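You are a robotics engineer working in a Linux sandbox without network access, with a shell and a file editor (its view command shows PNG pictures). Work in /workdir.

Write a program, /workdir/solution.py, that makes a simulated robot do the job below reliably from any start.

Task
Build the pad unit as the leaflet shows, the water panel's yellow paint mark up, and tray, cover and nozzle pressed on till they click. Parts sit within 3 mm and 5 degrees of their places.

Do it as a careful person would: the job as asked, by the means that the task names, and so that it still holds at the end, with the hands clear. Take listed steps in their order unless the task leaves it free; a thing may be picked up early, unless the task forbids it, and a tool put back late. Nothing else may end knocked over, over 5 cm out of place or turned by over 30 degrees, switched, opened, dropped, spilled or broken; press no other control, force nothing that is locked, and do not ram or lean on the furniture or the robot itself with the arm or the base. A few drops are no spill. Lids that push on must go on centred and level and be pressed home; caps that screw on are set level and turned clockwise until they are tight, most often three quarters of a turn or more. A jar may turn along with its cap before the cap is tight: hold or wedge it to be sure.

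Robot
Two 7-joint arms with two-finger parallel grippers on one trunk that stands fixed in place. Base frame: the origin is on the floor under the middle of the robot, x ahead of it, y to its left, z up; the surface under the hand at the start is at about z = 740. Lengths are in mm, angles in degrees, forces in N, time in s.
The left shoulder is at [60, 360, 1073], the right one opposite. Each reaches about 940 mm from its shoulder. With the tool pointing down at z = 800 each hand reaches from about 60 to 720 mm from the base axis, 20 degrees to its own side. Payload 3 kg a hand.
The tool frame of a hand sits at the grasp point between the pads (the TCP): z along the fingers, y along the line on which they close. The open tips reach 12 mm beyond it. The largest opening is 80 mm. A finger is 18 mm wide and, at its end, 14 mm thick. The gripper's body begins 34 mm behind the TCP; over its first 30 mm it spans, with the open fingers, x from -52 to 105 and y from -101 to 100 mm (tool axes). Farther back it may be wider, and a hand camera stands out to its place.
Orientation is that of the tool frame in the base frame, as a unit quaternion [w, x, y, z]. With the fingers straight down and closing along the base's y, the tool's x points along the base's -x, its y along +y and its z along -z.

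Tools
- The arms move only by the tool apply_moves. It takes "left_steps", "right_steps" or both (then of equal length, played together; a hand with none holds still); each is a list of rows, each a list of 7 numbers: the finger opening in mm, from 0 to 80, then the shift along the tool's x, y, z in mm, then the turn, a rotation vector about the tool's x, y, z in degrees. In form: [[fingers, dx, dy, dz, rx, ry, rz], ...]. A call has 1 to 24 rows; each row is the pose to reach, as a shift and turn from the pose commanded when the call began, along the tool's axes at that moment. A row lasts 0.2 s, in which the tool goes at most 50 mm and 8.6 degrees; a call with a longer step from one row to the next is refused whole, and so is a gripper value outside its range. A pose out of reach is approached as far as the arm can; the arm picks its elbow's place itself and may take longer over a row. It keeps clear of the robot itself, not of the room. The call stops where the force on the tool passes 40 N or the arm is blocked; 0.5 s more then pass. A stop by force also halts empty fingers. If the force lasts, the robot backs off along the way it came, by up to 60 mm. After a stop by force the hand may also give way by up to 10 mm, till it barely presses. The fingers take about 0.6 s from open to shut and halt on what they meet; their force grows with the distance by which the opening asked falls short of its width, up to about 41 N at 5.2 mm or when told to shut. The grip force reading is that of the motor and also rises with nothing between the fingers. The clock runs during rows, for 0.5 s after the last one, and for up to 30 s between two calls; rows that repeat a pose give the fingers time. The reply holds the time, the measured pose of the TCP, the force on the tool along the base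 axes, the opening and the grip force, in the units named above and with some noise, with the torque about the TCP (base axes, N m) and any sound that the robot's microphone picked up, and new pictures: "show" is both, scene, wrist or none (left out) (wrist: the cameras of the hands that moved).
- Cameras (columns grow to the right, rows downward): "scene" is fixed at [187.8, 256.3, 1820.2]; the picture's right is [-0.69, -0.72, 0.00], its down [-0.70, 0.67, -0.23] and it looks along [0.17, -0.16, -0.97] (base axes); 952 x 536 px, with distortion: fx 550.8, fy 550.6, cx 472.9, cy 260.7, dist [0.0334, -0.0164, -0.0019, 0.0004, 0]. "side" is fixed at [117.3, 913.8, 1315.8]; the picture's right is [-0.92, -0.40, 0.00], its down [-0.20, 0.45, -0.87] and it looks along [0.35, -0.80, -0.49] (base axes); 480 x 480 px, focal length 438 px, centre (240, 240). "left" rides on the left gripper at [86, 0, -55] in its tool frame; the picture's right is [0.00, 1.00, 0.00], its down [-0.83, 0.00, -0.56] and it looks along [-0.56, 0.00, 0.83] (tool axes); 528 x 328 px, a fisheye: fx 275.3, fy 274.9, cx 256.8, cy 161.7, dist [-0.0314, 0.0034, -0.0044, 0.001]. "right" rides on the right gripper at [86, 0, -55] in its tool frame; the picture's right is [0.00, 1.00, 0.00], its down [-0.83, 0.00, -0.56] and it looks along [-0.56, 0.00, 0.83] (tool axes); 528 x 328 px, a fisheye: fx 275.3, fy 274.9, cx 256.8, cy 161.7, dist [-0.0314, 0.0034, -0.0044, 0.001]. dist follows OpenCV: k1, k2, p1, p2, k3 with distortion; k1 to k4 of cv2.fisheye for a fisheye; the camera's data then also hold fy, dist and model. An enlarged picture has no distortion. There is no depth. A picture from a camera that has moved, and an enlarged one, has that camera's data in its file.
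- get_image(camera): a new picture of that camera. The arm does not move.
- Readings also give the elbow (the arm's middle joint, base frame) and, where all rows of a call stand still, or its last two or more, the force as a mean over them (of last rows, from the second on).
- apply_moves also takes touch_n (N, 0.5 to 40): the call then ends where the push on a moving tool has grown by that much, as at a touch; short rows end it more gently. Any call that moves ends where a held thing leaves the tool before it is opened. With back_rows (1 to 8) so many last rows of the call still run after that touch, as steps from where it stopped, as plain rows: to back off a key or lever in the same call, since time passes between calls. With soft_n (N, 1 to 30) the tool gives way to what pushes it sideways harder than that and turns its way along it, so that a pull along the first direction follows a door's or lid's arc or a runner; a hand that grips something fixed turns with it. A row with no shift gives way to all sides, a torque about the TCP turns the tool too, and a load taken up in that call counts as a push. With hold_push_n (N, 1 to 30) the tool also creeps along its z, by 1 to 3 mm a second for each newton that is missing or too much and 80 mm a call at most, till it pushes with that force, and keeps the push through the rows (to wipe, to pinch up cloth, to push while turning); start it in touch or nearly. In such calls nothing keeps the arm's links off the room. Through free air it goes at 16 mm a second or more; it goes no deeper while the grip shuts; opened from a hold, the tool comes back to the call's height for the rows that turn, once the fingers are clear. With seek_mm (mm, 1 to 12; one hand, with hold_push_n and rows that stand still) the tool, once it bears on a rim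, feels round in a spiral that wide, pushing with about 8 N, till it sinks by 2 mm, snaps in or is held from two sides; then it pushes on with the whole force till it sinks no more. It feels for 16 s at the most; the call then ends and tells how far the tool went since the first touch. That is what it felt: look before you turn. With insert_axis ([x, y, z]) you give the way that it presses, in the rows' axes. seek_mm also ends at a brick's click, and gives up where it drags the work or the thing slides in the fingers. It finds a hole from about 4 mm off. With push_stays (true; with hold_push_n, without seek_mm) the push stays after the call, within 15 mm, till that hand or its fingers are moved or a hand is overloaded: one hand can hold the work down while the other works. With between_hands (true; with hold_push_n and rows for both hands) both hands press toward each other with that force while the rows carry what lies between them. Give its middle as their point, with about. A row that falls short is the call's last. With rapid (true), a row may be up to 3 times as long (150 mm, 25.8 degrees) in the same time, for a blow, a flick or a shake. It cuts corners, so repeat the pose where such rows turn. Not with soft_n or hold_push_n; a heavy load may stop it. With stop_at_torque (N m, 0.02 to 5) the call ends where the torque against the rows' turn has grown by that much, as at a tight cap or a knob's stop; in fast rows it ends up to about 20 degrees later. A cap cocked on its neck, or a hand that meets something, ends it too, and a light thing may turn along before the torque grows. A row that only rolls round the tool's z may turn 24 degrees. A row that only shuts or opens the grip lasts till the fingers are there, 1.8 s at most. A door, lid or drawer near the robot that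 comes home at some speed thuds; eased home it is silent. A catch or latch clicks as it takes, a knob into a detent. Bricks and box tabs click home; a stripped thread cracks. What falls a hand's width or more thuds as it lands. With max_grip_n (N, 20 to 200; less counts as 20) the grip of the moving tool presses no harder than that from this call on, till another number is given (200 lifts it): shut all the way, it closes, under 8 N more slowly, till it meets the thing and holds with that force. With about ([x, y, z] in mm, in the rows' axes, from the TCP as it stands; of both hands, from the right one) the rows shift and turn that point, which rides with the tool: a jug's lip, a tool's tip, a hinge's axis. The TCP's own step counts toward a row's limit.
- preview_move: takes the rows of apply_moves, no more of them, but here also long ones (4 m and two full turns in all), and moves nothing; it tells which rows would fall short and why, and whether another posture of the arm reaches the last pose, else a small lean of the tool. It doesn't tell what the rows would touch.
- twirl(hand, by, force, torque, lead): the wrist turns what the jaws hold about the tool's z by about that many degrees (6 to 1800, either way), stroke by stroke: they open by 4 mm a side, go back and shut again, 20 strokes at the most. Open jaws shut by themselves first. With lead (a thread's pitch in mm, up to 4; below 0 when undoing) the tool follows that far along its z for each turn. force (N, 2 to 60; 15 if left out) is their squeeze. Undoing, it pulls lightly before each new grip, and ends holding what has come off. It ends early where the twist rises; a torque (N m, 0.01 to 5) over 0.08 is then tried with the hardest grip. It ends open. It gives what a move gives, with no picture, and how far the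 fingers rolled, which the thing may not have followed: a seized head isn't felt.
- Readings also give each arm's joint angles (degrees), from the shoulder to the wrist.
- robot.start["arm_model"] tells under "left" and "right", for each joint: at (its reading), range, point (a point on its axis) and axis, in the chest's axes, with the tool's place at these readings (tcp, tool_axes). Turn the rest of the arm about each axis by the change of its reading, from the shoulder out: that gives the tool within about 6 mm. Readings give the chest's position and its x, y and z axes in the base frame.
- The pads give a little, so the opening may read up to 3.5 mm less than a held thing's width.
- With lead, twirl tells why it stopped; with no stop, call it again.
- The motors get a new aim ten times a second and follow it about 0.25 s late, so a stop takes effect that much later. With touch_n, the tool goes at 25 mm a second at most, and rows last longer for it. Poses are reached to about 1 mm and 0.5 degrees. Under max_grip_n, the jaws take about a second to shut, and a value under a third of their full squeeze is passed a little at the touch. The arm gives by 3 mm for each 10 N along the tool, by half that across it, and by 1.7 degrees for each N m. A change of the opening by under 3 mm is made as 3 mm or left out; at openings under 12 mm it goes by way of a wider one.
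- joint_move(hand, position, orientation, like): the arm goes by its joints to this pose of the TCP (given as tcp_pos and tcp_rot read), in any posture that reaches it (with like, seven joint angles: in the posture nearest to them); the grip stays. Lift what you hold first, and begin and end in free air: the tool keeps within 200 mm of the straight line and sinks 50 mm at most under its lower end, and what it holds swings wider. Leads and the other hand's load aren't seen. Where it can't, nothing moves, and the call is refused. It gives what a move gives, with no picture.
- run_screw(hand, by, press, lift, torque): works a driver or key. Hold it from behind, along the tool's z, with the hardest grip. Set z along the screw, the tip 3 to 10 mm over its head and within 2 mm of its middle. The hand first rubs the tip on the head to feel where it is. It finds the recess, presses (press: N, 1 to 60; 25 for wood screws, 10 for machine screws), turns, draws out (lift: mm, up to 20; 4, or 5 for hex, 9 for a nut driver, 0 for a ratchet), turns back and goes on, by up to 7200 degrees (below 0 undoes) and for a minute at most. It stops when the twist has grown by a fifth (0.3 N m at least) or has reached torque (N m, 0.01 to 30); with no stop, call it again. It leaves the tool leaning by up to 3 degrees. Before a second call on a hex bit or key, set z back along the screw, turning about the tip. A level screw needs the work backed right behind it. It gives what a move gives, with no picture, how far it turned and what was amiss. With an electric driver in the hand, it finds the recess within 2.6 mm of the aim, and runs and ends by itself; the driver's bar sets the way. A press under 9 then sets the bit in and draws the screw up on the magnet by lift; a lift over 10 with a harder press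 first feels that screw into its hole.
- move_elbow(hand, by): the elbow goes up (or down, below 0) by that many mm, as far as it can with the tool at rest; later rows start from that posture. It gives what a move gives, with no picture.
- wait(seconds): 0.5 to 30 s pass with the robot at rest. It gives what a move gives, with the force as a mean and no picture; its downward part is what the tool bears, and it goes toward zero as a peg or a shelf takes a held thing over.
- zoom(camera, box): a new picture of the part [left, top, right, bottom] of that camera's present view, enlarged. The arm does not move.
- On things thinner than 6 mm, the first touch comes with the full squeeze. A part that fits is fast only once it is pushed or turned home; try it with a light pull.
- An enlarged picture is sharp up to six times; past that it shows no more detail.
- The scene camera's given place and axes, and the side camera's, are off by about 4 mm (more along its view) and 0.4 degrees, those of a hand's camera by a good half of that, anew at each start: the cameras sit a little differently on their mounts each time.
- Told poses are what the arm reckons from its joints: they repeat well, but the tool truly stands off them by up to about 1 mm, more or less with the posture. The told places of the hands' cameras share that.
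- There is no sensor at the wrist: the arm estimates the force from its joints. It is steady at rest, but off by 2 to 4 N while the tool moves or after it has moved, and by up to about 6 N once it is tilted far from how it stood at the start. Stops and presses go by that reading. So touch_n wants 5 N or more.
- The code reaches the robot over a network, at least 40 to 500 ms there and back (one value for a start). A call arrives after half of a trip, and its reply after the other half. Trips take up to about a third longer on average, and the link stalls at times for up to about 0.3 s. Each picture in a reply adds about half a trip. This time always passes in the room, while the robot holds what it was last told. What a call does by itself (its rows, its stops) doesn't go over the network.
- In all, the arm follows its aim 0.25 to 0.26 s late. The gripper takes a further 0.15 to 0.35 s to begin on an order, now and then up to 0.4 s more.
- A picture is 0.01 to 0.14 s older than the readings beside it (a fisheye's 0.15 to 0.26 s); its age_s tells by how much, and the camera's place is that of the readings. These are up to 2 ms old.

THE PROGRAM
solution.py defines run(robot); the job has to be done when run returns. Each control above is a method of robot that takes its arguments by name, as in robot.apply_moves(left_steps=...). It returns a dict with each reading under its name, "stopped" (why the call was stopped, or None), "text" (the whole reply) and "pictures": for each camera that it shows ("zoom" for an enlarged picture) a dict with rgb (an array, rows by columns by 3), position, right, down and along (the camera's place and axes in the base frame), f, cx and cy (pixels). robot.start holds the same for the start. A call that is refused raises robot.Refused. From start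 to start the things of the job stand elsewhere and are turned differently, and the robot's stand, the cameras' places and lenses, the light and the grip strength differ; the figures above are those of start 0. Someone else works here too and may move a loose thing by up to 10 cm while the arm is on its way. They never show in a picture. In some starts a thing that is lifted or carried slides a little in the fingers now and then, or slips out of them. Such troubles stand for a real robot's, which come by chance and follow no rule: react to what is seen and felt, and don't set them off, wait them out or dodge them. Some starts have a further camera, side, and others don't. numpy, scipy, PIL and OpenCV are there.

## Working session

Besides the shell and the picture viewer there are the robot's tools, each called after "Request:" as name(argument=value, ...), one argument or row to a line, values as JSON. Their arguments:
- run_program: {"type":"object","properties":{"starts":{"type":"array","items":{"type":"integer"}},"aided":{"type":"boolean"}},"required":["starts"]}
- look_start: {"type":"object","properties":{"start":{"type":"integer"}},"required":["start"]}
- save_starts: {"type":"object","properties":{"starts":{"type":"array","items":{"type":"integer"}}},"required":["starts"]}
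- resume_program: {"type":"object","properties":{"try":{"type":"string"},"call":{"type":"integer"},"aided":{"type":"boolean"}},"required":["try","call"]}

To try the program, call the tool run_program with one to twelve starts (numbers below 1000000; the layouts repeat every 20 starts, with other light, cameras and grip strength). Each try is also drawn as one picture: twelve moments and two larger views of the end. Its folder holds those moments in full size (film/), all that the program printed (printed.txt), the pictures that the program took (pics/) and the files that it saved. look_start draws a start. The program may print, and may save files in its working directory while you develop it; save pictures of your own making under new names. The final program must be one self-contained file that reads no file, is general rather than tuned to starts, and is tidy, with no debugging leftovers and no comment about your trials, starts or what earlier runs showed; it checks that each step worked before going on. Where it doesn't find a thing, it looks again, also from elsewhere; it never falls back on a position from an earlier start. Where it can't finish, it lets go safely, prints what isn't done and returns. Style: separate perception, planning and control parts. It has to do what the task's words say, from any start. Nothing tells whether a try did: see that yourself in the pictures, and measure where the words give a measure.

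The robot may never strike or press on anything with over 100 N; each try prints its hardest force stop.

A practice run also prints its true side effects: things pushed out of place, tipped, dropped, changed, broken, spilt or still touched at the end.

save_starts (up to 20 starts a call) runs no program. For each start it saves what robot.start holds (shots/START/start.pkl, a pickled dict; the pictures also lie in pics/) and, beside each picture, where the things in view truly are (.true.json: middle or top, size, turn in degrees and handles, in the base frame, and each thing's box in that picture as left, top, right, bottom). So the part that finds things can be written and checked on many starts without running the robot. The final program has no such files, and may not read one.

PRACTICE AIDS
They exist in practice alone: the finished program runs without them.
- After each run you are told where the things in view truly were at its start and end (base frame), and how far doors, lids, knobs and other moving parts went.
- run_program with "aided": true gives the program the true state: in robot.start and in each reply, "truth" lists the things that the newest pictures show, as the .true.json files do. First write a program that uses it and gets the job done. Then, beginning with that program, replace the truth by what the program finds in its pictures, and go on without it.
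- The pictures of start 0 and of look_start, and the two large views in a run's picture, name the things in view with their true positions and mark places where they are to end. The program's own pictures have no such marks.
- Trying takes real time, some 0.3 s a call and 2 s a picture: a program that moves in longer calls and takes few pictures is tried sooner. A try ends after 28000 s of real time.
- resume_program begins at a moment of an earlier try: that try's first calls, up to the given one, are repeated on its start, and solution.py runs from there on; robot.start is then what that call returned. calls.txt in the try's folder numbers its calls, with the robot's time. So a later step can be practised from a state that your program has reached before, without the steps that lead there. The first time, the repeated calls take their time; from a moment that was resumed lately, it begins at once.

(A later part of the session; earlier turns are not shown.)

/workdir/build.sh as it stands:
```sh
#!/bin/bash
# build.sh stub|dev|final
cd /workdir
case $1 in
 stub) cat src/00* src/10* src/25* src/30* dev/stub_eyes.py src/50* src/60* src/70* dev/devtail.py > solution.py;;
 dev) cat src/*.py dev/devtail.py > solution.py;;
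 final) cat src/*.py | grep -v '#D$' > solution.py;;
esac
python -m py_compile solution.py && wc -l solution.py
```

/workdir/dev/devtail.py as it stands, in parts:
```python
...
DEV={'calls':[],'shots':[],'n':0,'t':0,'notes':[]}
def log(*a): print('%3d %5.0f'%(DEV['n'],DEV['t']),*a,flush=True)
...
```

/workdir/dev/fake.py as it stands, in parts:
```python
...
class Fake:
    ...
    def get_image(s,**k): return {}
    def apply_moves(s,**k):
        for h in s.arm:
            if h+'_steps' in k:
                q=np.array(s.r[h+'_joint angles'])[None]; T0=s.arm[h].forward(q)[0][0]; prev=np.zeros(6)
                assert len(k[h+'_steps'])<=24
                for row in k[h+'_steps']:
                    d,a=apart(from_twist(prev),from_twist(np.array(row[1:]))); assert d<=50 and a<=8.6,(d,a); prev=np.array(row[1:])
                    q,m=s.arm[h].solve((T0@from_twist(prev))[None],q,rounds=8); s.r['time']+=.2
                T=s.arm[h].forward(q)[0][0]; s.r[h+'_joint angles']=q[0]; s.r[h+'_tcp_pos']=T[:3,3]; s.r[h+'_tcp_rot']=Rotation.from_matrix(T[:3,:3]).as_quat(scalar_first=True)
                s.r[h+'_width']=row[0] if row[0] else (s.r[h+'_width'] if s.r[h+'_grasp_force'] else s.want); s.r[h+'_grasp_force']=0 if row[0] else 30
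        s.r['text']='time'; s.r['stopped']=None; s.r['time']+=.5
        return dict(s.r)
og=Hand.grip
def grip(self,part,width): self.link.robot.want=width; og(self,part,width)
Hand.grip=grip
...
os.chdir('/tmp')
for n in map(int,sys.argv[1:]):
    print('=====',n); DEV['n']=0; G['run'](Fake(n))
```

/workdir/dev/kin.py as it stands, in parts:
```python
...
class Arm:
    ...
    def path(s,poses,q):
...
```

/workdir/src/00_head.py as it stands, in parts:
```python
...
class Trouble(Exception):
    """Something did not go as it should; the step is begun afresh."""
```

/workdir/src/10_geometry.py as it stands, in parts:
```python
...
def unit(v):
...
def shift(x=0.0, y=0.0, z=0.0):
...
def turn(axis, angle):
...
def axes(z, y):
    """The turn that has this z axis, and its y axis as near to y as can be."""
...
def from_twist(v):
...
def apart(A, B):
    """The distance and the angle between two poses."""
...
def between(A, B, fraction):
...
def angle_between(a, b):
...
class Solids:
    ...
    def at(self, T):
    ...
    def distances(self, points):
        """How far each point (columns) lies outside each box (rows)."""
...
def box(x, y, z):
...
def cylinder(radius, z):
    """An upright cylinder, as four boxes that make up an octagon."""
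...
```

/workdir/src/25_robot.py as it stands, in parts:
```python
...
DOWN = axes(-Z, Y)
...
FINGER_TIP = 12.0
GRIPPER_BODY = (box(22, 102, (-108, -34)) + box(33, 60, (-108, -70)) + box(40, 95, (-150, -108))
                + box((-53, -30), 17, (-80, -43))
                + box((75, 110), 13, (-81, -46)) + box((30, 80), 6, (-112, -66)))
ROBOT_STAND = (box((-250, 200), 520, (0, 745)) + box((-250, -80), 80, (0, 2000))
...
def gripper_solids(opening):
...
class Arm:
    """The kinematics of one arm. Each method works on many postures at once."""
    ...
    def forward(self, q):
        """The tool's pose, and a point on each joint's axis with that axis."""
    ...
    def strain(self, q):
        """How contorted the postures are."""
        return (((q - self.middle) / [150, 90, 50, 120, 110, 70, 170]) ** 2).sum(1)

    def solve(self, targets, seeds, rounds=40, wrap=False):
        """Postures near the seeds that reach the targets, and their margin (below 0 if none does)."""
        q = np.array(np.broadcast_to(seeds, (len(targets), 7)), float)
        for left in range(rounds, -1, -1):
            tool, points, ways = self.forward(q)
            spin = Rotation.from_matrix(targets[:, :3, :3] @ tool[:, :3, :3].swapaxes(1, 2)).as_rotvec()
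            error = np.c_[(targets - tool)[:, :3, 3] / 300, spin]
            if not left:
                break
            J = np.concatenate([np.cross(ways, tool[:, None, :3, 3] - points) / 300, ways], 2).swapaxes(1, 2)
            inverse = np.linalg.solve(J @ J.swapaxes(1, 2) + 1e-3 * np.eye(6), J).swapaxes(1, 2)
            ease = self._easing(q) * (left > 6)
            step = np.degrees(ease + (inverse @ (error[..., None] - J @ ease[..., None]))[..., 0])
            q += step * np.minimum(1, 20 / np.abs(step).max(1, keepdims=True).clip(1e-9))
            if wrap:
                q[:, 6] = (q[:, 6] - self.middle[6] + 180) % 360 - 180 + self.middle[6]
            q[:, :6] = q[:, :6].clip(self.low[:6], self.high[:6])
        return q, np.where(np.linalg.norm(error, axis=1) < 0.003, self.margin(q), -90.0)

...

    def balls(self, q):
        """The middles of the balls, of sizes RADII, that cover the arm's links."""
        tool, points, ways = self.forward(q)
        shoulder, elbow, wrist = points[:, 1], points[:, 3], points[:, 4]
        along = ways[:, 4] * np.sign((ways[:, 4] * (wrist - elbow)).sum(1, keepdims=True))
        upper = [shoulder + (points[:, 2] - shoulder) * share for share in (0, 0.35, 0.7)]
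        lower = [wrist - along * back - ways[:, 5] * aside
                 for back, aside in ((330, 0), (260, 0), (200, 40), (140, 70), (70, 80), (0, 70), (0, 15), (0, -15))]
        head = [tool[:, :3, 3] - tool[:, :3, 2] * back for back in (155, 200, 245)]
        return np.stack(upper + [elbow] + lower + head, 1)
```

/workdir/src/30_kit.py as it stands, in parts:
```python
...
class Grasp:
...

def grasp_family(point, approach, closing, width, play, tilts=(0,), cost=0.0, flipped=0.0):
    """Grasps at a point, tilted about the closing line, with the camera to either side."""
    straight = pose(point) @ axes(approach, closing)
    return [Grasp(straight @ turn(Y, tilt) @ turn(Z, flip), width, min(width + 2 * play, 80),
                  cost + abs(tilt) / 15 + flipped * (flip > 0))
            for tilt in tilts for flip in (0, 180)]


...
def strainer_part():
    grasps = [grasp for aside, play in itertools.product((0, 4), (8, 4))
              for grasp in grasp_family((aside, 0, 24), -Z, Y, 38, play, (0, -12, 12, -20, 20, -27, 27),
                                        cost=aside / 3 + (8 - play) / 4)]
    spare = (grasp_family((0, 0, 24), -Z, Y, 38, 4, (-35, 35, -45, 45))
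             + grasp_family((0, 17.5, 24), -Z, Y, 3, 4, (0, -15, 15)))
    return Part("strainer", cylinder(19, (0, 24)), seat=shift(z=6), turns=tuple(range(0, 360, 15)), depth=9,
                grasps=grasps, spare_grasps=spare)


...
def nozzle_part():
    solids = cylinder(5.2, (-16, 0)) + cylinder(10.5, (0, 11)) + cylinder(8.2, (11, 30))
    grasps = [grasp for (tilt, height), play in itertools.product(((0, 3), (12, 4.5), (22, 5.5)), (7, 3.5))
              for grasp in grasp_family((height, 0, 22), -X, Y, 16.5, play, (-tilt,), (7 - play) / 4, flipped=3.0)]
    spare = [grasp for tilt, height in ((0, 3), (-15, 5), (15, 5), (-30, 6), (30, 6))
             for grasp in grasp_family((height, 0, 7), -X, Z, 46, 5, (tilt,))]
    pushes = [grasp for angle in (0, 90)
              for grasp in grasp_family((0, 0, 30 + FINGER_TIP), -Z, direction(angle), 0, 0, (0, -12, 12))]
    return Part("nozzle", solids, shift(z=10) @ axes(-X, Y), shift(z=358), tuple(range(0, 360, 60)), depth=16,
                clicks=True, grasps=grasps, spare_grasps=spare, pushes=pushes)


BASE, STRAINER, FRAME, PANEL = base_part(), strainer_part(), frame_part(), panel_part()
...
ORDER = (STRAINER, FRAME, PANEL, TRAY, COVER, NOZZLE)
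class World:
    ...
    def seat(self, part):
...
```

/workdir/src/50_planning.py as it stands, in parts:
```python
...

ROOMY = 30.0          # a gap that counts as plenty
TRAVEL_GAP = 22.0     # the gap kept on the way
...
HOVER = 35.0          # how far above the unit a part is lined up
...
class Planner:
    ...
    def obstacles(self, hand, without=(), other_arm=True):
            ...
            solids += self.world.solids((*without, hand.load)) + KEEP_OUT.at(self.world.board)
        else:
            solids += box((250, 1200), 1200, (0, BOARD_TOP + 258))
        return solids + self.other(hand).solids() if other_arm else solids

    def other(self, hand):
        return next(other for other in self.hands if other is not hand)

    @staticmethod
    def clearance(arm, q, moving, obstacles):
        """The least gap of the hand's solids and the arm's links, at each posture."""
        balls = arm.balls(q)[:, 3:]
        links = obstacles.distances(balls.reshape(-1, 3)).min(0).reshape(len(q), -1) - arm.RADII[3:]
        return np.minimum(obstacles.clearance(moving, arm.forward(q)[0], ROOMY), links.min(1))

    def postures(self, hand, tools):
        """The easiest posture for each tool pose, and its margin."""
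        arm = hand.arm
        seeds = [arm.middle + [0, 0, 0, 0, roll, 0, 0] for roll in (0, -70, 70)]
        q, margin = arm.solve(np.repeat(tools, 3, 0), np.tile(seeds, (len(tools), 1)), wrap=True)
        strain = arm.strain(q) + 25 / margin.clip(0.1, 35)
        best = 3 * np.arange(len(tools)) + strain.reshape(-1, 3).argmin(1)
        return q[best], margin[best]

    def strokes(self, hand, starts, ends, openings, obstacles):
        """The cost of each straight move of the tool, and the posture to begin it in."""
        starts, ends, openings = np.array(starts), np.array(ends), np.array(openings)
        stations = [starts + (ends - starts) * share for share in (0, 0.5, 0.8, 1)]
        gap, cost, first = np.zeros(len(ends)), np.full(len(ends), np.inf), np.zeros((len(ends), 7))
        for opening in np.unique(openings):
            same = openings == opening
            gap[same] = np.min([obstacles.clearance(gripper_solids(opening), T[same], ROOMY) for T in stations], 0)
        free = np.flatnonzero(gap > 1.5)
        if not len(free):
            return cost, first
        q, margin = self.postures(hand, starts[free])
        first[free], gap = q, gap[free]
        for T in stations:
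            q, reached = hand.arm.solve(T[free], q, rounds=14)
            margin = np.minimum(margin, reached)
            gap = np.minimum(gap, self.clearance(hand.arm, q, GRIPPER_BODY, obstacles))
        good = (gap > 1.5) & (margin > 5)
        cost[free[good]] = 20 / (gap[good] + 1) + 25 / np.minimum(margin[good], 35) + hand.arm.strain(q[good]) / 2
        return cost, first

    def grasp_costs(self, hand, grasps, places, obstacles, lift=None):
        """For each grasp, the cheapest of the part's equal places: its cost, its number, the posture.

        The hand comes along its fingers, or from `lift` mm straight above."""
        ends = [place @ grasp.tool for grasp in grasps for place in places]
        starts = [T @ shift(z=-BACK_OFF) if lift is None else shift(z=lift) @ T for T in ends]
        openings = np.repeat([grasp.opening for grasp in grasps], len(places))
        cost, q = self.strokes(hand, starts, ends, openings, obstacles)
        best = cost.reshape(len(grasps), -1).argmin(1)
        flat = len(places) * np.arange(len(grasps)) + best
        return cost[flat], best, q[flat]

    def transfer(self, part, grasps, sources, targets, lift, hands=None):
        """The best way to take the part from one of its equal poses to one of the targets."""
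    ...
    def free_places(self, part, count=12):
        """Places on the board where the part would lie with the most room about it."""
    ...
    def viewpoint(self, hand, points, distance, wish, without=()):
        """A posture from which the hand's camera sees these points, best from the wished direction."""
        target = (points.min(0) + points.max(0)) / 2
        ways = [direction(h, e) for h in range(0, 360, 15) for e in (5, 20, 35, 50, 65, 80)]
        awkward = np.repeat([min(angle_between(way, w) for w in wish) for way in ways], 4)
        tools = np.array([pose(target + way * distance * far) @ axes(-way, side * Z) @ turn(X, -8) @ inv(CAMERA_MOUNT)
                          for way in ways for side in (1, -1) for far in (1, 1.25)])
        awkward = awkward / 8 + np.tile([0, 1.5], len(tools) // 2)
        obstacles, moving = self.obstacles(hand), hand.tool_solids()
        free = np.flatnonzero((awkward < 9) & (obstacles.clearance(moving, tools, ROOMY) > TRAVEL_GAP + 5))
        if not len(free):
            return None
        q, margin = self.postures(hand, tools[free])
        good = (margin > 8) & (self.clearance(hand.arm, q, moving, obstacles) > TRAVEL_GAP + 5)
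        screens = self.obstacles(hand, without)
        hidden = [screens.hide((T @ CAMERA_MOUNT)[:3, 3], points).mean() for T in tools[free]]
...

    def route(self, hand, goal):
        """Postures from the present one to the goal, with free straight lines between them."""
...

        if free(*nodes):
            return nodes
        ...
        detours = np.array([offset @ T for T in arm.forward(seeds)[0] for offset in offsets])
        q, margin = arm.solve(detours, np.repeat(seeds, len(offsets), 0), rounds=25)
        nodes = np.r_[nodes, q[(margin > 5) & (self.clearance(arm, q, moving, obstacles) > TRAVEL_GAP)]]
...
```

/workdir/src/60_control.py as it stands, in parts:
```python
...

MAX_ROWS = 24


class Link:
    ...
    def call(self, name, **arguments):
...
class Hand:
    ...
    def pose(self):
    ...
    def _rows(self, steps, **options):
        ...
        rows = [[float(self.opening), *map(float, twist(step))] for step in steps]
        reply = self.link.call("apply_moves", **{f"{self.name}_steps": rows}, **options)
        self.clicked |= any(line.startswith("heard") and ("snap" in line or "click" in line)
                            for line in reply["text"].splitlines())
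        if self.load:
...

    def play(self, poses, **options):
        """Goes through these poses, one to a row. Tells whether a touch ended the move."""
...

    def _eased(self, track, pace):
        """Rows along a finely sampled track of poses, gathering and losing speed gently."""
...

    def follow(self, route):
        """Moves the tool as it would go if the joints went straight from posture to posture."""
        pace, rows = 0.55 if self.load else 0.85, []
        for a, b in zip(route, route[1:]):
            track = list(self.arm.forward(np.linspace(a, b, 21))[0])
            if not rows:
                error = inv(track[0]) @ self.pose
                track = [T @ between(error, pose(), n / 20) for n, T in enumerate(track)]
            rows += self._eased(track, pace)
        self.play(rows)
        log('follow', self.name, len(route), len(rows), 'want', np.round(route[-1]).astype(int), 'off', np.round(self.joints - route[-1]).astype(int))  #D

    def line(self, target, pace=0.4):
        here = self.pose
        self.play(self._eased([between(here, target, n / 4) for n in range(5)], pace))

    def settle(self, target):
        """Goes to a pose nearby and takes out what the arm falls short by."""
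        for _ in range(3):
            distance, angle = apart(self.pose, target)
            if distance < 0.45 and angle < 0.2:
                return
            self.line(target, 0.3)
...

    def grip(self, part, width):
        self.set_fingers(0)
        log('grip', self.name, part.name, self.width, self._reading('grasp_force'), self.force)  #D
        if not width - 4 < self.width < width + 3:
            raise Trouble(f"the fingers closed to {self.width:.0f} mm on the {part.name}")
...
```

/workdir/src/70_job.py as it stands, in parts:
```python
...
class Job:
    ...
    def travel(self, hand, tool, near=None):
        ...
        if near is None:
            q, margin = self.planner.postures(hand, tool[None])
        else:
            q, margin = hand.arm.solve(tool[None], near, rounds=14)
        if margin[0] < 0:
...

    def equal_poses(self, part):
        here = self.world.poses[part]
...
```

```bash
cd /workdir && cat > dev/t_null.py <<'E'
import pickle,sys
for f in ('00_head','10_geometry','25_robot'): exec(open(f'src/{f}.py').read())
np.set_printoptions(suppress=True,precision=1,linewidth=200)
D=pickle.load(open(sys.argv[1],'rb')); A={h:Arm(D['start'],h) for h in('left','right')}
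for a in A.values(): a._easing=lambda q:0*q
prev=D['start']
for name,args,r in D['calls']:
    for h in A:
        if h+'_steps' in args:
            q=np.array(prev[h+'_joint angles'])[None]; T0=A[h].forward(q)[0][0]; q0=q
            for row in args[h+'_steps']: q,m=A[h].solve((T0@from_twist(np.array(row[1:])))[None],q,rounds=3)
            qq=np.array(r[h+'_joint angles']); print(h,np.abs(qq-q0).max().round(),qq,qq-q[0])
    prev=r
E
python dev/t_null.py runs/016_start7/dev.pkl
```

```text
left 11.0 [ 31.3 -17.9   9.  125.9   2.9  71.7  39. ] [-0.3 -0.1  0.3  0.1  0.1 -0.1 -0. ]
left 51.0 [  8.9 -36.8 -27.7 129.9 -15.9  83.7 -12.3] [ 0.4 -0.1 -0.3 -0.2  0.1  0.1 -0.1]
right 0.0 [ -3.8 -21.8  -2.  129.8  -0.8  72.   -5.4] [-0.1  0.  -0.1  0.1 -0.  -0.   0. ]
right 16.0 [-10.9 -32.8 -13.2 130.6  -7.1  81.5 -21. ] [ 0.1 -0.2 -0.   0.1  0.1 -0.   0. ]
right 27.0 [  0.4 -25.7   7.  135.8   3.1  70.    5.6] [ 0.2  0.2 -0.1 -0.2 -0.2  0.3  0.2]
right 0.0 [  0.4 -25.7   7.  135.8   3.1  70.    5.5] [ 0.  -0.  -0.   0.   0.   0.  -0.1]
right 0.0 [  0.4 -25.7   7.  135.8   3.1  70.    5.5] [-0. -0.  0. -0. -0.  0.  0.]
right 0.0 [-19.5 -28.5  24.  136.   12.   70.5  -2.2] [-0.  -0.1 -0.  -0.  -0.1  0.   0.1]
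right 10.0 [-19.  -24.8  25.8 143.4  11.9  60.1  -1.3] [ 0.5  0.3 -0.4 -0.2 -0.5  0.2  0.4]
right 11.0 [-18.5 -28.2  23.1 135.8  11.5  70.8  -1.7] [ 0.5  0.  -0.5  0.  -0.2 -0.   0.1]
right 11.0 [-19.5 -25.1  26.2 143.6  12.7  59.9  -2. ] [-1.1 -0.3  1.   0.   0.8  0.2 -0.7]
right 11.0 [-19.2 -28.1  24.  135.6  11.4  70.9  -1.6] [ 0.5  0.2 -0.3 -0.2 -0.4  0.   0.4]
right 31.0 [-13.3   3.1  41.2 106.8  -2.1  70.9  28.6] [ 2.1  0.  -2.1 -0.1  0.1  0.1  0.1]
right 31.0 [-19.8 -28.2  24.3 135.7  12.   70.8  -2. ] [-1.3 -0.1  1.  -0.1  0.6  0.2 -0.4]
right 0.0 [  1.6 -25.8   5.8 136.1   2.7  69.6   6. ] [-0.1 -0.   0.   0.   0.   0.  -0.1]
right 11.0 [  1.7 -22.6   6.2 143.8   2.8  58.7   6.1] [ 0.  -0.  -0.  -0.1 -0.   0.1  0.1]
right 11.0 [  1.8 -25.8   5.6 136.1   2.6  69.6   5.6] [ 0.1  0.  -0.1  0.1 -0.1 -0.1 -0.3]
right 11.0 [  1.8 -22.7   6.1 143.8   2.8  58.7   6.2] [-0.  -0.1 -0.  -0.   0.  -0.   0.2]
right 11.0 [  1.8 -25.7   5.7 136.    2.6  69.5   6.1] [ 0.   0.1  0.1 -0.  -0.1 -0.1  0.1]
right 29.0 [  9.    2.3  18.5 107.1  -0.8  70.7  27.8] [ 0.4 -0.1 -0.3  0.2  0.  -0.1  0.2]
right 29.0 [  1.9 -25.6   5.5 135.8   2.6  69.6   6.1] [ 0.2  0.1 -0.3 -0.1 -0.1 -0.1  0.2]
right 114.0 [ -13.7   -5.4   29.   110.3  -11.5  101.5 -123. ] [ 2.   0.1 -1.8 -0.  -0.1  0.1  0.1]
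right 66.0 [  -8.8   14.8   37.4   93.8  -35.8  122.9 -188.8] [-1.7  0.5  2.  -0.3 -0.2  0.4  0.8]
right 89.0 [  -5.5   -3.5   36.1   98.3    2.1   85.1 -100.3] [ 1.1  0.2 -1.1 -0.  -0.2  0.3  0. ]
right 125.0 [-25.8 -15.9  37.  111.   -9.2  71.3  24.6] [-1.8 -0.6  1.5  0.2  0.9 -0.5 -0.3]
right 72.0 [-44.7 -26.5  41.4 118.8  -9.6  61.9  96.9] [-0.4  0.2  0.4 -0.4 -0.1  0.4 -0.2]
right 139.0 [-14.5 -12.5  13.8 102.9  16.6  90.3 -42.5] [ 2.2  0.1 -2.  -0.  -0.3  0.1 -0.2]
right 95.0 [  -6.3   -3.3    6.6   92.3   35.4  109.4 -137.1] [ 1.3 -0.  -1.1  0.3 -0.1 -0.4  0.4]
right 84.0 [-13.7 -23.6  28.7 130.5   2.4  54.  -52.9] [-3.6 -0.6  3.1 -0.2  1.6  0.1 -1.3]
right 144.0 [ 14.6  24.   44.3  56.8 -25.2 122.3  91.1] [ 0.8 -1.7 -2.8  1.6  2.1 -1.4 -0.8]
right 164.0 [-14.2 -15.3  40.2 113.5 -27.7  83.7 -72.4] [-2.8 -0.6  2.3 -0.1  0.6 -0.1 -0.9]
right 17.0 [-12.  -18.9  34.6 119.8 -27.2  78.7 -89.7] [ 0.3  0.1 -0.3 -0.1 -0.  -0.1  0.3]
right 132.0 [-29.  -27.   54.4 108.3   8.2  85.5  42.4] [-0.4 -0.1  0.3 -0.2  0.2  0.2 -0.1]
right 55.0 [-38.9 -36.6  59.3 102.3  28.2  95.1  96.9] [-0.9 -1.   0.2  0.1  0.8  0.4 -0.7]
right 154.0 [ -7.9 -28.8  14.2 120.6   4.1  85.3 -57. ] [-0.3 -0.   0.4  0.  -0.1 -0.1 -0.2]
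right 29.0 [ -3.5 -27.2   6.7 124.3   0.4  83.2 -86.3] [ 0.6 -0.2 -0.6  0.1  0.1 -0.   0.2]
right 76.0 [ -7.3  -1.2  23.1 105.9 -17.4 111.8  -9.8] [ 1.4  0.1 -1.2 -0.2 -0.2  0.3 -0.1]
right 101.0 [  -2.7   30.5   44.7   67.2    0.   132.4 -111.1] [-1.2  0.8  2.1 -0.2 -0.8  0.   0.9]
right 55.0 [   8.6   52.5   64.4   46.3   -1.3  141.9 -165.9] [-0.2 -0.1 -0.   0.4  0.1 -0.3 -0.3]
right 106.0 [ 34.5  37.   29.3  59.6 -20.5 130.2 -59.6] [-0.  -0.5 -0.2  0.5  0.2 -0.3  0.2]
right 124.0 [ 55.4  24.2   5.3  72.9 -49.3 119.5  63.9] [ 0.5  0.2 -0.8 -0.1  0.1 -0.2 -0.5]
right 9.0 [ 56.3  22.9   4.4  74.2 -51.1 118.8  72.6] [-0.  -0.2  0.1  0.2  0.1 -0.2  0.2]
right 42.0 [ 36.    7.4  -2.7  87.2 -43.5 104.1  30.4] [-0.2  0.3  0.2 -0.4 -0.   0.5 -0.2]
```

```bash
cd /workdir && python - <<'E'
s=open('src/25_robot.py').read()
a=s.index('    def solve(self'); b=s.index('    def balls(')
s=s[:a]+'''    def solve(self, targets, seeds, rounds=12, elbow=None):
        """Postures that reach the targets, and their margins (-90 where there is none).

        They are the nearest to the seeds, as the robot finds them for a straight move, or, with
        `elbow`, those with about that angle of the third joint."""
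        q = np.array(np.broadcast_to(seeds, (len(targets), 7)), float)
        for left in range(rounds, -1, -1):
            tool, points, ways = self.forward(q)
            turns = targets[:, :3, :3] @ tool[:, :3, :3].swapaxes(1, 2)
            error = np.c_[(targets - tool)[:, :3, 3] / 300, Rotation.from_matrix(turns).as_rotvec()]
            if not left:
                break
            J = np.concatenate([np.cross(ways, tool[:, None, :3, 3] - points) / 300, ways], 2).swapaxes(1, 2)
            inverse = np.linalg.solve(J @ J.swapaxes(1, 2) + 5e-4 * np.eye(6), J).swapaxes(1, 2)
            pull = np.zeros_like(q)
            if elbow is not None and left > 6:
                pull[:, 2] = 0.7 * np.radians(elbow - q[:, 2])
            step = np.degrees(pull + (inverse @ (error[..., None] - J @ pull[..., None]))[..., 0])
            q += step * np.minimum(1, 20 / np.abs(step).max(1, keepdims=True).clip(1e-9))
            if elbow is not None:
                q[:, 6] = (q[:, 6] - self.middle[6] + 180) % 360 - 180 + self.middle[6]
            q[:, :6] = q[:, :6].clip(self.low[:6], self.high[:6])
        return q, np.where(np.linalg.norm(error, axis=1) < 0.003, self.margin(q), -90.0)

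'''+s[b:]
open('src/25_robot.py','w').write(s)

s=open('src/50_planning.py').read()
a=s.index('    def postures(self'); b=s.index('    def grasp_costs(')
s=s[:a]+'''    @staticmethod
    def postures(arm, tools):
        """The easiest posture for each tool pose, and its margin."""
        seeds = [arm.middle + [0, 0, 0, 0, roll, 0, 0] for roll in (-60, 60)]
        q, margin = arm.solve(np.repeat(tools, 2, 0), np.tile(seeds, (len(tools), 1)), 30, elbow=0)
        best = 2 * np.arange(len(tools)) + (arm.strain(q) + 25 / margin.clip(0.1, 35)).reshape(-1, 2).argmin(1)
        return q[best], margin[best]

    def strokes(self, arm, starts, ends, openings, obstacles):
        """The cost of each straight move of the tool, and the posture to begin it in."""
        starts, ends = np.array(starts), np.array(ends)
        stations = np.array([starts + (ends - starts) * share for share in (0, 0.5, 0.8, 1)])
        room, cost, first = np.zeros(len(ends)), np.full(len(ends), np.inf), np.zeros((len(ends), 7))
        for opening in np.unique(openings):
            same = openings == opening
            room[same] = np.min([obstacles.clearance(gripper_solids(opening), T[same], ROOMY) for T in stations], 0)

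        def weigh(which, start):
            q, margin, gap = start, np.inf, room[which]
            for T in stations:
                q, reached = arm.solve(T[which], q, 5)
                margin, gap = np.minimum(margin, reached), np.minimum(gap, self.link_clearance(arm, q, obstacles))
            total = 20 / gap.clip(0.1) + 25 / margin.clip(0.1, 35) + arm.strain(q) / 2
            better = (gap > LEAST_GAP) & (margin > 5) & (total < cost[which])
            cost[which[better]], first[which[better]] = total[better], start[better]
            return (margin > -90) & ((gap < room[which] - 3) | (margin < 20))

        free = np.flatnonzero(room > LEAST_GAP)
        if len(free):
            q = self.postures(arm, starts[free])[0]
            cramped = weigh(free, q)
            for elbow in (-60, -30, 30, 60) if cramped.any() else ():
                weigh(free[cramped], arm.solve(starts[free[cramped]], q[cramped], 18, elbow)[0])
        return cost, first

'''+s[b:]
s=s.replace('''    @staticmethod
    def clearance(arm, q, moving, obstacles):
        """The least gap of the hand's solids and the arm's links, at each posture."""
        balls = arm.balls(q)[:, 3:]
        links = obstacles.distances(balls.reshape(-1, 3)).min(0).reshape(len(q), -1) - arm.RADII[3:]
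        return np.minimum(obstacles.clearance(moving, arm.forward(q)[0], ROOMY), links.min(1))
''','''    @staticmethod
    def link_clearance(arm, q, obstacles):
        """The least gap of the links from the elbow on, at each posture."""
        balls = arm.balls(q)[:, 3:].reshape(-1, 3)
        return (obstacles.distances(balls).min(0).reshape(len(q), -1) - arm.RADII[3:]).min(1)

    def clearance(self, arm, q, moving, obstacles):
        return np.minimum(obstacles.clearance(moving, arm.forward(q)[0], ROOMY), self.link_clearance(arm, q, obstacles))
''')
s=s.replace("self.strokes(hand, starts","self.strokes(hand.arm, starts").replace("self.postures(hand, tools","self.postures(hand.arm, tools")
s=s.replace("ROOMY = 30.0 ","LEAST_GAP = 2.0\nROOMY = 30.0 ")
s=s.replace("np.repeat(seeds, len(offsets), 0), rounds=25)","np.repeat(seeds, len(offsets), 0), 20)")
open('src/50_planning.py','w').write(s)

s=open('src/30_kit.py').read()
s=s.replace('''def grasp_family(point, approach, closing, width, play, tilts=(0,), cost=0.0, flipped=0.0):
    """Grasps at a point, tilted about the closing line, with the camera to either side."""
    straight = pose(point) @ axes(approach, closing)
    return [Grasp(straight @ turn(Y, tilt) @ turn(Z, flip), width, min(width + 2 * play, 80),
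                  cost + abs(tilt) / 15 + flipped * (flip > 0))
            for tilt in tilts for flip in (0, 180)]
''','''def grasp_family(point, approach, closing, width, play, tilts=(0,), cost=0.0, flipped=0.0):
    """Grasps at a point, tilted about the closing line; `flipped` prices the camera's other side."""
    straight = pose(point) @ axes(approach, closing)
    return [Grasp(straight @ turn(Y, tilt) @ turn(Z, flip), width, min(width + 2 * play, 80),
                  cost + abs(tilt) / 15 + extra)
            for tilt in tilts for flip, extra in ((0, 0), (180, flipped)) if extra is not None]
''')
s=s.replace('''    grasps = [grasp for aside, play in itertools.product((0, 4), (8, 4))
              for grasp in grasp_family((aside, 0, 24), -Z, Y, 38, play, (0, -12, 12, -20, 20, -27, 27),
                                        cost=aside / 3 + (8 - play) / 4)]
    spare = (grasp_family((0, 0, 24), -Z, Y, 38, 4, (-35, 35, -45, 45))
             + grasp_family((0, 17.5, 24), -Z, Y, 3, 4, (0, -15, 15)))
''','''    tilts = (0, -12, 12, -20, 20, -28, 28)
    grasps = [grasp for aside, play in ((0, 8), (0, 4), (-4, 4), (4, 4))
              for grasp in grasp_family((aside, 0, 24), -Z, Y, 38, play, tilts, abs(aside) / 3 + (8 - play) / 4, None)]
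    spare = (grasp_family((0, 0, 24), -Z, Y, 38, 4, (*tilts, -36, 36, -45, 45), flipped=None)
             + grasp_family((0, 17.5, 24), -Z, Y, 3, 4, tilts, cost=1))
''')
s=s.replace('''    spare = [grasp for tilt, height in ((0, 3), (-15, 5), (15, 5), (-30, 6), (30, 6))
             for grasp in grasp_family((height, 0, 7), -X, Z, 46, 5, (tilt,))]
''','''    slants = [(np.array([0, np.cos(a), np.sin(a)]), max(22.0, 46 * abs(np.sin(a)) + 14 * abs(np.cos(a))))
              for a in np.radians([0, -15, 15, -30, 30, -45, 45, -75, 75, 90])]
    spare = [grasp for (closing, width), tilt in itertools.product(slants, (0, -12, 12, -22, 22, -35, 35))
             for grasp in grasp_family((3 + min(abs(tilt) / 8, 3), 0, 7), -X, closing, round(width), 4, (tilt,),
                                       cost=3 * abs(closing[1] * closing[2]))]
''')
open('src/30_kit.py','w').write(s)

s=open('src/60_control.py').read()
a=s.index('    def _eased('); b=s.index('    def settle(')
s=s[:a]+'''    def follow(self, route):
        """Goes by the joints from posture to posture, in legs short enough to stay on the way."""
        t0 = DEV['t']  #D
        for a, b in zip(route, route[1:]):
            for q in np.linspace(a, b, int(np.abs(a - b).max() / JOINT_LEG) + 2)[1:]:
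                tool = self.arm.forward(q[None])[0][0]
                x, y, z, w = Rotation.from_matrix(tool[:3, :3]).as_quat().tolist()
                self._note(self.link.call("joint_move", hand=self.name, position=tool[:3, 3].tolist(),
                                          orientation=[w, x, y, z], like=q.tolist()))
                if np.abs(self.joints - q).max() > 8:
                    raise Trouble(f"the {self.name} arm did not get where it was sent")
        log('follow', self.name, len(route), '%.1fs' % (DEV['t'] - t0), np.abs(route[0] - route[-1]).max().round(), 'want', np.round(route[-1]).astype(int), 'off', np.abs(self.joints - route[-1]).max().round(1))  #D

    def line(self, target, pace=0.4):
        """Goes straight to a pose, gathering and losing speed gently; pace 1 is the fastest."""
        here = self.pose
        distance, angle = apart(here, target)
        count = int(np.ceil(max(distance / 45, angle / 7.5) / pace)) + 3
        speed = np.minimum(np.minimum(np.arange(1, count + 1), np.arange(count, 0, -1)), 4)
        self.play([between(here, target, share) for share in np.cumsum(speed) / speed.sum()])

'''+s[b:]
s=s.replace('''        reply = self.link.call("apply_moves", **{f"{self.name}_steps": rows}, **options)
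''','''        return self._note(self.link.call("apply_moves", **{f"{self.name}_steps": rows}, **options))

    def _note(self, reply):
        """Takes in the reply to a move. Tells whether a touch ended it."""
''')
s=s.replace("MAX_ROWS = 24\n","MAX_ROWS = 24\nJOINT_LEG = 50.0\n")
s=s.replace("if not width - 4 < self.width < width + 3:","if not min(width - 4, least) < self.width < width + 3:").replace("def grip(self, part, width):","def grip(self, part, width, least=80):")
open('src/60_control.py','w').write(s)
s=open('src/70_job.py').read()
s=s.replace("self.planner.postures(hand, tool","self.planner.postures(hand.arm, tool").replace("near, rounds=14)","near)")
open('src/70_job.py','w').write(s)
s=open('dev/fake.py').read()
s=s.replace("    def apply_moves(s,**k):","""    def joint_move(s,hand,position,orientation,like):
        s.r[hand+'_joint angles']=np.array(like); s.r[hand+'_tcp_pos']=position; s.r[hand+'_tcp_rot']=orientation; s.r['text']='time'; s.r['stopped']=None; s.r['time']+=2
        return dict(s.r)
    def apply_moves(s,**k):""")
s=s.replace("def grip(self,part,width): self.link.robot.want=width; og(self,part,width)","def grip(self,part,width,*a): self.link.robot.want=width; og(self,part,width,*a)")
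s=s.replace("for n in map(int,sys.argv[1:]):","for n in map(int,sys.argv[1:] if __name__=='__main__' else []):")
open('dev/fake.py','w').write(s)
E
cat > dev/t_plan.py <<'E'
import sys; sys.path.insert(0,'/workdir/dev')
from fake import *
import time
for n in map(int,sys.argv[2:]):
    job=Job(Fake(n)); W=job.world; P=job.planner
    for part in ORDER:
        if part.name in sys.argv[1]:
            t=time.time()
            seats=[W.seat(part)@turn(Z,a) for a in part.turns]
            p=P.transfer(part,part.grasps,job.equal_poses(part),seats,part.depth+HOVER)
            o=f'{n} {part.name} '+(f'{p.hand.name} {p.cost:.1f} {np.array(p.parts)} tilt {angle_between((W.poses[part]@p.grasp.tool)[:3,2],-Z):.0f} open {p.grasp.opening} {np.round(p.pick)} {np.round(p.place)}' if p else 'None')
            if not p or p.parts[1]>6:
                p=P.transfer(part,part.spare_grasps,job.equal_poses(part),P.free_places(part),60)
                o+='\n     aside '+(f'{p.hand.name} {p.cost:.1f} {np.array(p.parts)} tilt {angle_between((W.poses[part]@p.grasp.tool)[:3,2],-Z):.0f} open {p.grasp.opening} {np.round(p.pick)}' if p else 'None')
            print(o,'%.1fs'%(time.time()-t))
        W.poses[part]=W.seat(part)
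E
./build.sh stub; export OMP_NUM_THREADS=1; (python dev/t_plan.py strainer,nozzle 0 1 2 3 4 5 6 7 8 9 > /tmp/a.txt 2>&1 & python dev/t_plan.py strainer,nozzle 10 11 12 13 14 15 16 17 18 19 > /tmp/b.txt 2>&1; wait); cat /tmp/a.txt /tmp/b.txt | sed 's/  */ /g; s/\. / /g'
```

```text
951 solution.py
0 strainer left 5.2 [0 2.56 2.51] tilt 0 open 54 [ 58 21 0 125 -0 33 -2.] [ 33 19 0 135 -0 26 3.] 1.6s
0 nozzle right 8.0 [0 3.82 3.21] tilt 0 open 30.5 [ 27 11 0 145 -0 24 93.] [ 60 -2 0 127 -109 66 -51.] 0.2s
1 strainer left 6.3 [0 3.68 2.44] tilt 0 open 54 [ 59 34 0 103 -0 43 14.] [ 31 33 0 111 -0 36 2.] 1.4s
1 nozzle left 7.0 [0 2.84 3.36] tilt 0 open 30.5 [54 38 0 98 -0 44 78.] [ 40 -6 0 130 -124 50 -43.] 0.3s
2 strainer right 5.8 [0 2.83 2.42] tilt 0 open 54 [ 37 6 -30 151 7 24 76.] [ 23 34 0 109 -0 37 -7.] 1.2s
2 nozzle None
 aside left 16.0 [ 2.22 10.28 3.22] tilt 22 open 56 [ 40 27 -1 120 -44 25 92.] 0.4s
3 strainer left 9.7 [0.8 5.47 2.93] tilt 12 open 54 [ 51 39 0 98 13 34 -49.] [ 29 35 0 105 14 47 -131.] 0.6s
3 nozzle right 8.7 [0.8 4.07 3.18] tilt 12 open 30.5 [ 30 14 0 146 -12 9 21.] [ 44 1 0 119 -104 44 -60.] 0.2s
4 strainer None
 aside None 0.8s
4 nozzle None
 aside left 9.2 [1.47 3.81 2.9 ] tilt 22 open 30 [ 54 28 -1 119 -43 24 88.] 0.6s
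5 strainer left 7.1 [0 4.38 2.46] tilt 0 open 54 [ 58 36 0 99 -0 44 -32.] [ 38 31 0 114 -0 35 8.] 1.0s
5 nozzle left 7.0 [0 2.89 3.28] tilt 0 open 30.5 [65 41 0 92 -0 47 82.] [ 49 -6 0 131 -117 58 -47.] 0.2s
6 strainer left 8.4 [0.8 3.46 2.96] tilt 12 open 54 [ 68 25 0 122 -18 25 55.] [ 35 24 0 125 18 37 -130.] 0.8s
6 nozzle None
 aside left 9.1 [2.1 3.62 2.56] tilt 12 open 43 [ 57 24 0 126 -19 21 -127.] 0.7s
7 strainer left 8.1 [0 5.44 2.47] tilt 0 open 54 [58 52 0 72 -0 57 -2.] [39 41 0 96 -0 43 9.] 1.3s
7 nozzle None
 aside right 7.2 [0 3.64 2.83] tilt 0 open 30 [ 5 16 0 137 -0 27 -69.] 0.7s
8 strainer None
 aside None 0.7s
8 nozzle left 8.2 [0 4.13 3.27] tilt 0 open 30.5 [ 54 49 0 79 -0 53 -149.] [ 48 6 0 117 -116 56 -49.] 0.1s
9 strainer None
 aside None 0.9s
9 nozzle left 7.6 [0 3.51 3.2 ] tilt 0 open 30.5 [ 67 42 2 90 -2 47 -189.] [ 62 3 0 121 -107 67 -52.] 0.2s
10 strainer left 7.1 [0 4.49 2.45] tilt 0 open 54 [ 52 47 0 80 -0 53 -23.] [33 43 0 93 -0 44 3.] 1.2s
10 nozzle None
 aside right 6.4 [0 3.41 2.59] tilt 0 open 54 [ 11 21 0 127 -0 31 -99.] 0.4s
11 strainer left 13.5 [3.67 4.54 4.77] tilt 20 open 46 [ 63 33 0 110 32 25 -70.] [ 57 26 -13 135 10 0 6.] 0.6s
11 nozzle None
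 aside left 6.4 [0.75 2.68 2.77] tilt 0 open 56 [ 61 36 0 102 -0 42 -117.] 1.0s
12 strainer left 4.9 [0 2.06 2.49] tilt 0 open 54 [ 68 37 0 99 -0 45 -37.] [ 45 31 0 115 -0 34 15.] 1.4s
12 nozzle right 7.8 [0 3.37 3.66] tilt 0 open 30.5 [ 7 4 0 155 0 21 -90.] [ 46 -22 0 147 -119 56 -46.] 0.2s
13 strainer left 7.6 [0.8 3.09 2.95] tilt 12 open 54 [ 66 30 0 114 4 24 -12.] [ 39 28 0 119 18 39 -125.] 0.6s
13 nozzle right 12.8 [3 4.52 4.41] tilt 0 open 30.5 [ 14 5 0 154 -0 21 -71.] [ 9 54 30 50 51 147 -108.] 0.2s
14 strainer left 6.5 [0 3.88 2.45] tilt 0 open 54 [50 40 0 92 -0 47 36.] [ 35 36 0 104 -0 39 5.] 1.3s
14 nozzle None
 aside None 0.3s
15 strainer left 4.9 [0 2.06 2.47] tilt 0 open 54 [ 60 42 0 89 -0 49 -45.] [39 41 0 96 -0 43 9.] 1.8s
15 nozzle right 11.4 [0.88 6.24 3.44] tilt 0 open 23.5 [ 5 17 -0 135 0 28 62.] [ 37 -9 0 133 -127 48 -41.]
 aside right 6.5 [0.75 2.6 2.86] tilt 0 open 56 [ 3 18 0 133 -0 29 -44.] 0.7s
16 strainer left 7.3 [0 4.6 2.51] tilt 0 open 54 [ 58 22 0 123 -0 34 -2.] [ 33 19 0 135 -0 26 3.] 1.1s
16 nozzle None
 aside left 11.1 [0.75 7.09 2.87] tilt 0 open 56 [ 54 38 0 99 -0 44 -42.] 0.4s
17 strainer right 5.8 [0 2.95 2.42] tilt 0 open 54 [ 36 7 -30 149 8 25 59.] [ 23 34 0 109 -0 37 -7.] 1.6s
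17 nozzle None
 aside right 7.3 [0.75 3.08 2.79] tilt 0 open 56 [ -2 22 0 126 -0 32 -77.] 0.4s
18 strainer left 6.6 [0 3.88 2.44] tilt 0 open 54 [ 51 36 0 99 -0 44 -39.] [ 31 33 0 111 -0 36 2.] 1.4s
18 nozzle right 6.9 [0 2.79 3.29] tilt 0 open 30.5 [ 41 22 0 126 -0 32 22.] [ 46 2 0 121 -118 55 -47.] 0.3s
19 strainer left 6.5 [0 3.55 2.49] tilt 0 open 54 [ 61 29 0 111 -0 39 -59.] [ 41 26 0 123 -0 31 11.] 1.9s
19 nozzle left 6.7 [0 2.68 3.26] tilt 0 open 30.5 [ 64 30 0 112 -0 38 -111.] [ 55 -11 0 137 -113 62 -48.] 0.3s
```

```bash
cd /workdir && python - <<'E'
s=open('src/25_robot.py').read()
s=s.replace('''GRIPPER_BODY = (box(22, 102, (-108, -34)) + box(33, 60, (-108, -70)) + box(40, 95, (-150, -108))
                + box((-53, -30), 17, (-80, -43))
''','''GRIPPER_BODY = (box(22, 102, (-150, -34)) + box(33, 40, (-108, -70)) + cylinder(46, (-150, -108))
                + box((-53, -30), 17, (-80, -43))
''')
s=s.replace('''seeds, rounds=12, elbow=None):''','''seeds, rounds=12, easy=False):''')
s=s.replace('''        They are the nearest to the seeds, as the robot finds them for a straight move, or, with
        `elbow`, those with about that angle of the third joint."""''','''        They are the nearest to the seeds, as the robot finds them on a straight move, or, if
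        `easy`, those with the elbow on top."""''')
s=s.replace('''            if elbow is not None and left > 6:
                pull[:, 2] = 0.7 * np.radians(elbow - q[:, 2])
''','''            if easy and left > 6:
                pull[:, 2] = -0.7 * np.radians(q[:, 2])
''').replace("            if elbow is not None:\n","            if easy:\n")
s=s.replace('''    def balls(''','''    def swivelled(self, q, angle):
        """The postures with the elbow swung round the line from the shoulder to the wrist."""
        points, sense = self.forward(q)[1], np.sign(self.axes[0, 2])
        swing = Rotation.from_rotvec(unit(points[:, 4] - points[:, 1]) * angle, degrees=True)
        shoulder = Rotation.from_euler("ZYZ", q[:, :3] * [sense, 1, sense], degrees=True)
        one = (swing * shoulder).as_euler("ZYZ", degrees=True) * [sense, 1, sense]
        other = (one * [1, -1, 1] + [360, 180, 360]) % 360 - 180
        return np.c_[np.where(np.abs(one[:, 2:]) < 90, one, other), q[:, 3:]]

    def balls(''')
s=s.replace("[150, 90, 50, 120, 110, 70, 170]","[150, 90, 70, 120, 110, 70, 170]")
open('src/25_robot.py','w').write(s)
s=open('src/50_planning.py').read()
s=s.replace("30, elbow=0)","30, easy=True)")
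s=s.replace('''            for elbow in (-60, -30, 30, 60) if cramped.any() else ():
                weigh(free[cramped], arm.solve(starts[free[cramped]], q[cramped], 18, elbow)[0])
''','''            for angle in (-30, -15, 15, 30) if cramped.any() else ():
                weigh(free[cramped], arm.solve(starts[free[cramped]], arm.swivelled(q[cramped], angle))[0])
''')
open('src/50_planning.py','w').write(s)
s=open('src/30_kit.py').read()
s=s.replace("def equal","def equal")
open('src/30_kit.py','w').write(s)
E
./build.sh stub; export OMP_NUM_THREADS=1; (python dev/t_plan.py strainer,nozzle 2 3 4 7 8 > /tmp/a.txt 2>&1 & python dev/t_plan.py strainer,nozzle 9 11 13 14 16 > /tmp/b.txt 2>&1; wait); cat /tmp/a.txt /tmp/b.txt | sed 's/  */ /g; s/\. / /g'
```

```text
960 solution.py
2 strainer right 5.8 [0 2.86 2.42] tilt 0 open 54 [ 66 10 -57 151 19 25 67.] [ 23 34 0 109 -0 37 -7.] 1.2s
2 nozzle None
 aside left 15.9 [ 2.22 10.28 3.2 ] tilt 22 open 56 [ 40 27 -1 120 -44 25 92.] 0.5s
3 strainer left 9.7 [0.8 5.47 2.93] tilt 12 open 54 [ 51 39 0 98 13 34 -49.] [ 29 35 0 105 14 47 -131.] 0.5s
3 nozzle right 8.7 [0.8 4.07 3.18] tilt 12 open 30.5 [ 30 14 0 146 -12 9 21.] [ 44 1 0 119 -104 44 -60.] 0.1s
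4 strainer None
 aside None 0.8s
4 nozzle None
 aside left 9.2 [1.47 3.81 2.9 ] tilt 22 open 30 [ 54 28 -1 119 -43 24 88.] 0.6s
7 strainer left 6.2 [0 3.61 2.47] tilt 0 open 54 [58 52 0 72 -0 57 -2.] [39 41 0 96 -0 43 9.] 1.2s
7 nozzle None
 aside right 7.2 [0 3.64 2.83] tilt 0 open 30 [ 5 16 0 137 -0 27 -69.] 0.6s
8 strainer None
 aside None 0.8s
8 nozzle left 7.0 [0 2.95 3.27] tilt 0 open 30.5 [ 54 49 0 79 -0 53 -149.] [ 48 6 0 117 -116 56 -49.] 0.1s
9 strainer right 15.8 [ 2.33 10.46 2.55] tilt 0 open 46 [ 80 9 -72 154 21 24 50.] [ 30 17 0 139 -0 24 15.]
 aside None 1.2s
9 nozzle left 7.6 [0 3.51 3.2 ] tilt 0 open 30.5 [ 67 42 2 90 -2 47 -189.] [ 62 3 0 121 -107 67 -52.] 0.2s
11 strainer left 13.0 [3.67 4.54 4.42] tilt 20 open 46 [ 63 33 0 110 32 25 -70.] [ 37 30 0 115 26 46 -133.] 0.7s
11 nozzle None
 aside left 6.4 [0.75 2.68 2.77] tilt 0 open 56 [ 61 36 0 102 -0 42 -117.] 1.0s
13 strainer left 7.6 [0.8 3.09 2.95] tilt 12 open 54 [ 66 30 0 114 4 24 -12.] [ 39 28 0 119 18 39 -125.] 0.6s
13 nozzle right 12.8 [3 4.52 4.39] tilt 0 open 30.5 [ 14 5 0 154 -0 21 -71.] [ 11 53 25 50 53 149 -109.] 0.1s
14 strainer left 6.5 [0 3.88 2.45] tilt 0 open 54 [50 40 0 92 -0 47 36.] [ 35 36 0 104 -0 39 5.] 1.3s
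14 nozzle None
 aside None 0.3s
16 strainer left 7.3 [0 4.6 2.51] tilt 0 open 54 [ 58 22 0 123 -0 34 -2.] [ 33 19 0 135 -0 26 3.] 1.0s
16 nozzle None
 aside left 11.1 [0.75 7.09 2.87] tilt 0 open 56 [ 54 38 0 99 -0 44 -42.] 0.4s
```

```bash
cd /workdir && cat > dev/t_tight.py <<'E'
import sys; sys.path.insert(0,'/workdir/dev')
from fake import *
for n in map(int,sys.argv[1:]):
    job=Job(Fake(n)); W=job.world; P=job.planner; part=STRAINER
    floor=box(400,600,(-50,-3)).at(W.board)
    for name,offs,op in (('plain',(0,),46),('off',(-17,17),80),('pinch',(-17.5,17.5),11),('hook',(-47,47),80),('hook2',(-30,30),46)):
        par=list(itertools.product(range(0,360,5),range(-35,61,5),offs,(-3,0,3),(24,29)))
        T=np.array([W.poses[part]@shift(z=h)@turn(Z,a)@DOWN@shift(x,y)@turn(Y,t) for a,t,y,x,h in par])
        hand=job.hands[1]; O=P.obstacles(hand,[part],False)+floor
        g=O.clearance(gripper_solids(op),T,30); best=np.argsort(-g)[:300]
        o=f'{n} {name} hand-only {g[best[0]]:.1f} {par[best[0]]}'
        for hand in job.hands:
            c,q=P.strokes(hand.arm,[t@shift(z=-80) for t in T[best]],T[best],np.full(300,op),O); i=c.argmin()
            o+=f' | {hand.name} {c[i]:.1f} g{g[best[i]]:.1f} {par[best[i]]} {np.round(q[i])}' if np.isfinite(c[i]) else ' | -'
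        print(o)
E
export OMP_NUM_THREADS=1; (python dev/t_tight.py 4 9 > /tmp/a.txt 2>&1 & python dev/t_tight.py 8 11 > /tmp/b.txt 2>&1; wait); cat /tmp/a.txt /tmp/b.txt | sed 's/  */ /g; s/\. / /g'
```

```text
4 plain hand-only 3.1 (295, -15, 0, 0, 29) | - | -
4 off hand-only 9.9 (290, -15, -17, 3, 29) | left 6.0 g5.2 (290, -20, -17, 3, 29) [ 52 56 7 71 -2 34 -14.] | -
4 pinch hand-only 9.7 (290, -15, -17.5, 3, 29) | left 5.8 g5.6 (290, -20, -17.5, 3, 29) [ 52 56 7 71 -2 34 -14.] | -
4 hook hand-only 14.9 (280, -20, -47, 3, 29) | left 3.0 g14.9 (280, -20, -47, 3, 29) [ 58 53 0 75 13 34 -31.] | right 3.8 g12.3 (280, -20, -47, 0, 24) [ 94 32 -74 152 28 25 75.]
4 hook2 hand-only 9.5 (285, -15, -30, 3, 29) | left 4.3 g8.0 (290, -25, -30, 0, 29) [ 57 53 1 78 11 25 -21.] | right 9.0 g3.4 (290, -25, -30, 3, 24) [ 91 30 -72 153 11 18 81.]
9 plain hand-only 7.8 (300, 0, 0, 0, 29) | left 4.7 g7.5 (295, -5, 0, 0, 29) [59 58 0 60 1 57 -6.] | -
9 off hand-only 3.8 (45, 0, 17, 0, 29) | left 7.6 g3.8 (45, 0, 17, 0, 29) [ 65 61 -9 55 9 65 101.] | right 7.3 g3.8 (45, 0, 17, 0, 29) [ 91 2 -84 157 6 23 -43.]
9 pinch hand-only 9.6 (290, -10, -17.5, -3, 29) | left 3.4 g9.4 (285, -15, -17.5, -3, 29) [ 60 50 0 80 6 36 -20.] | right 6.9 g4.2 (45, 0, 17.5, 0, 24) [ 85 5 -76 156 14 23 -49.]
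9 hook hand-only 17.0 (270, 0, -47, 0, 29) | left 2.5 g16.4 (285, -10, -47, 0, 29) [ 62 51 0 76 3 44 -15.] | -
9 hook2 hand-only 3.9 (235, -15, 30, 0, 29) | left 8.8 g2.7 (295, -10, -30, -3, 29) [61 53 0 71 1 46 -4.] | -bash:  2605 Killed                     python dev/t_tight.py 8 11 > /tmp/b.txt 2>&1
```

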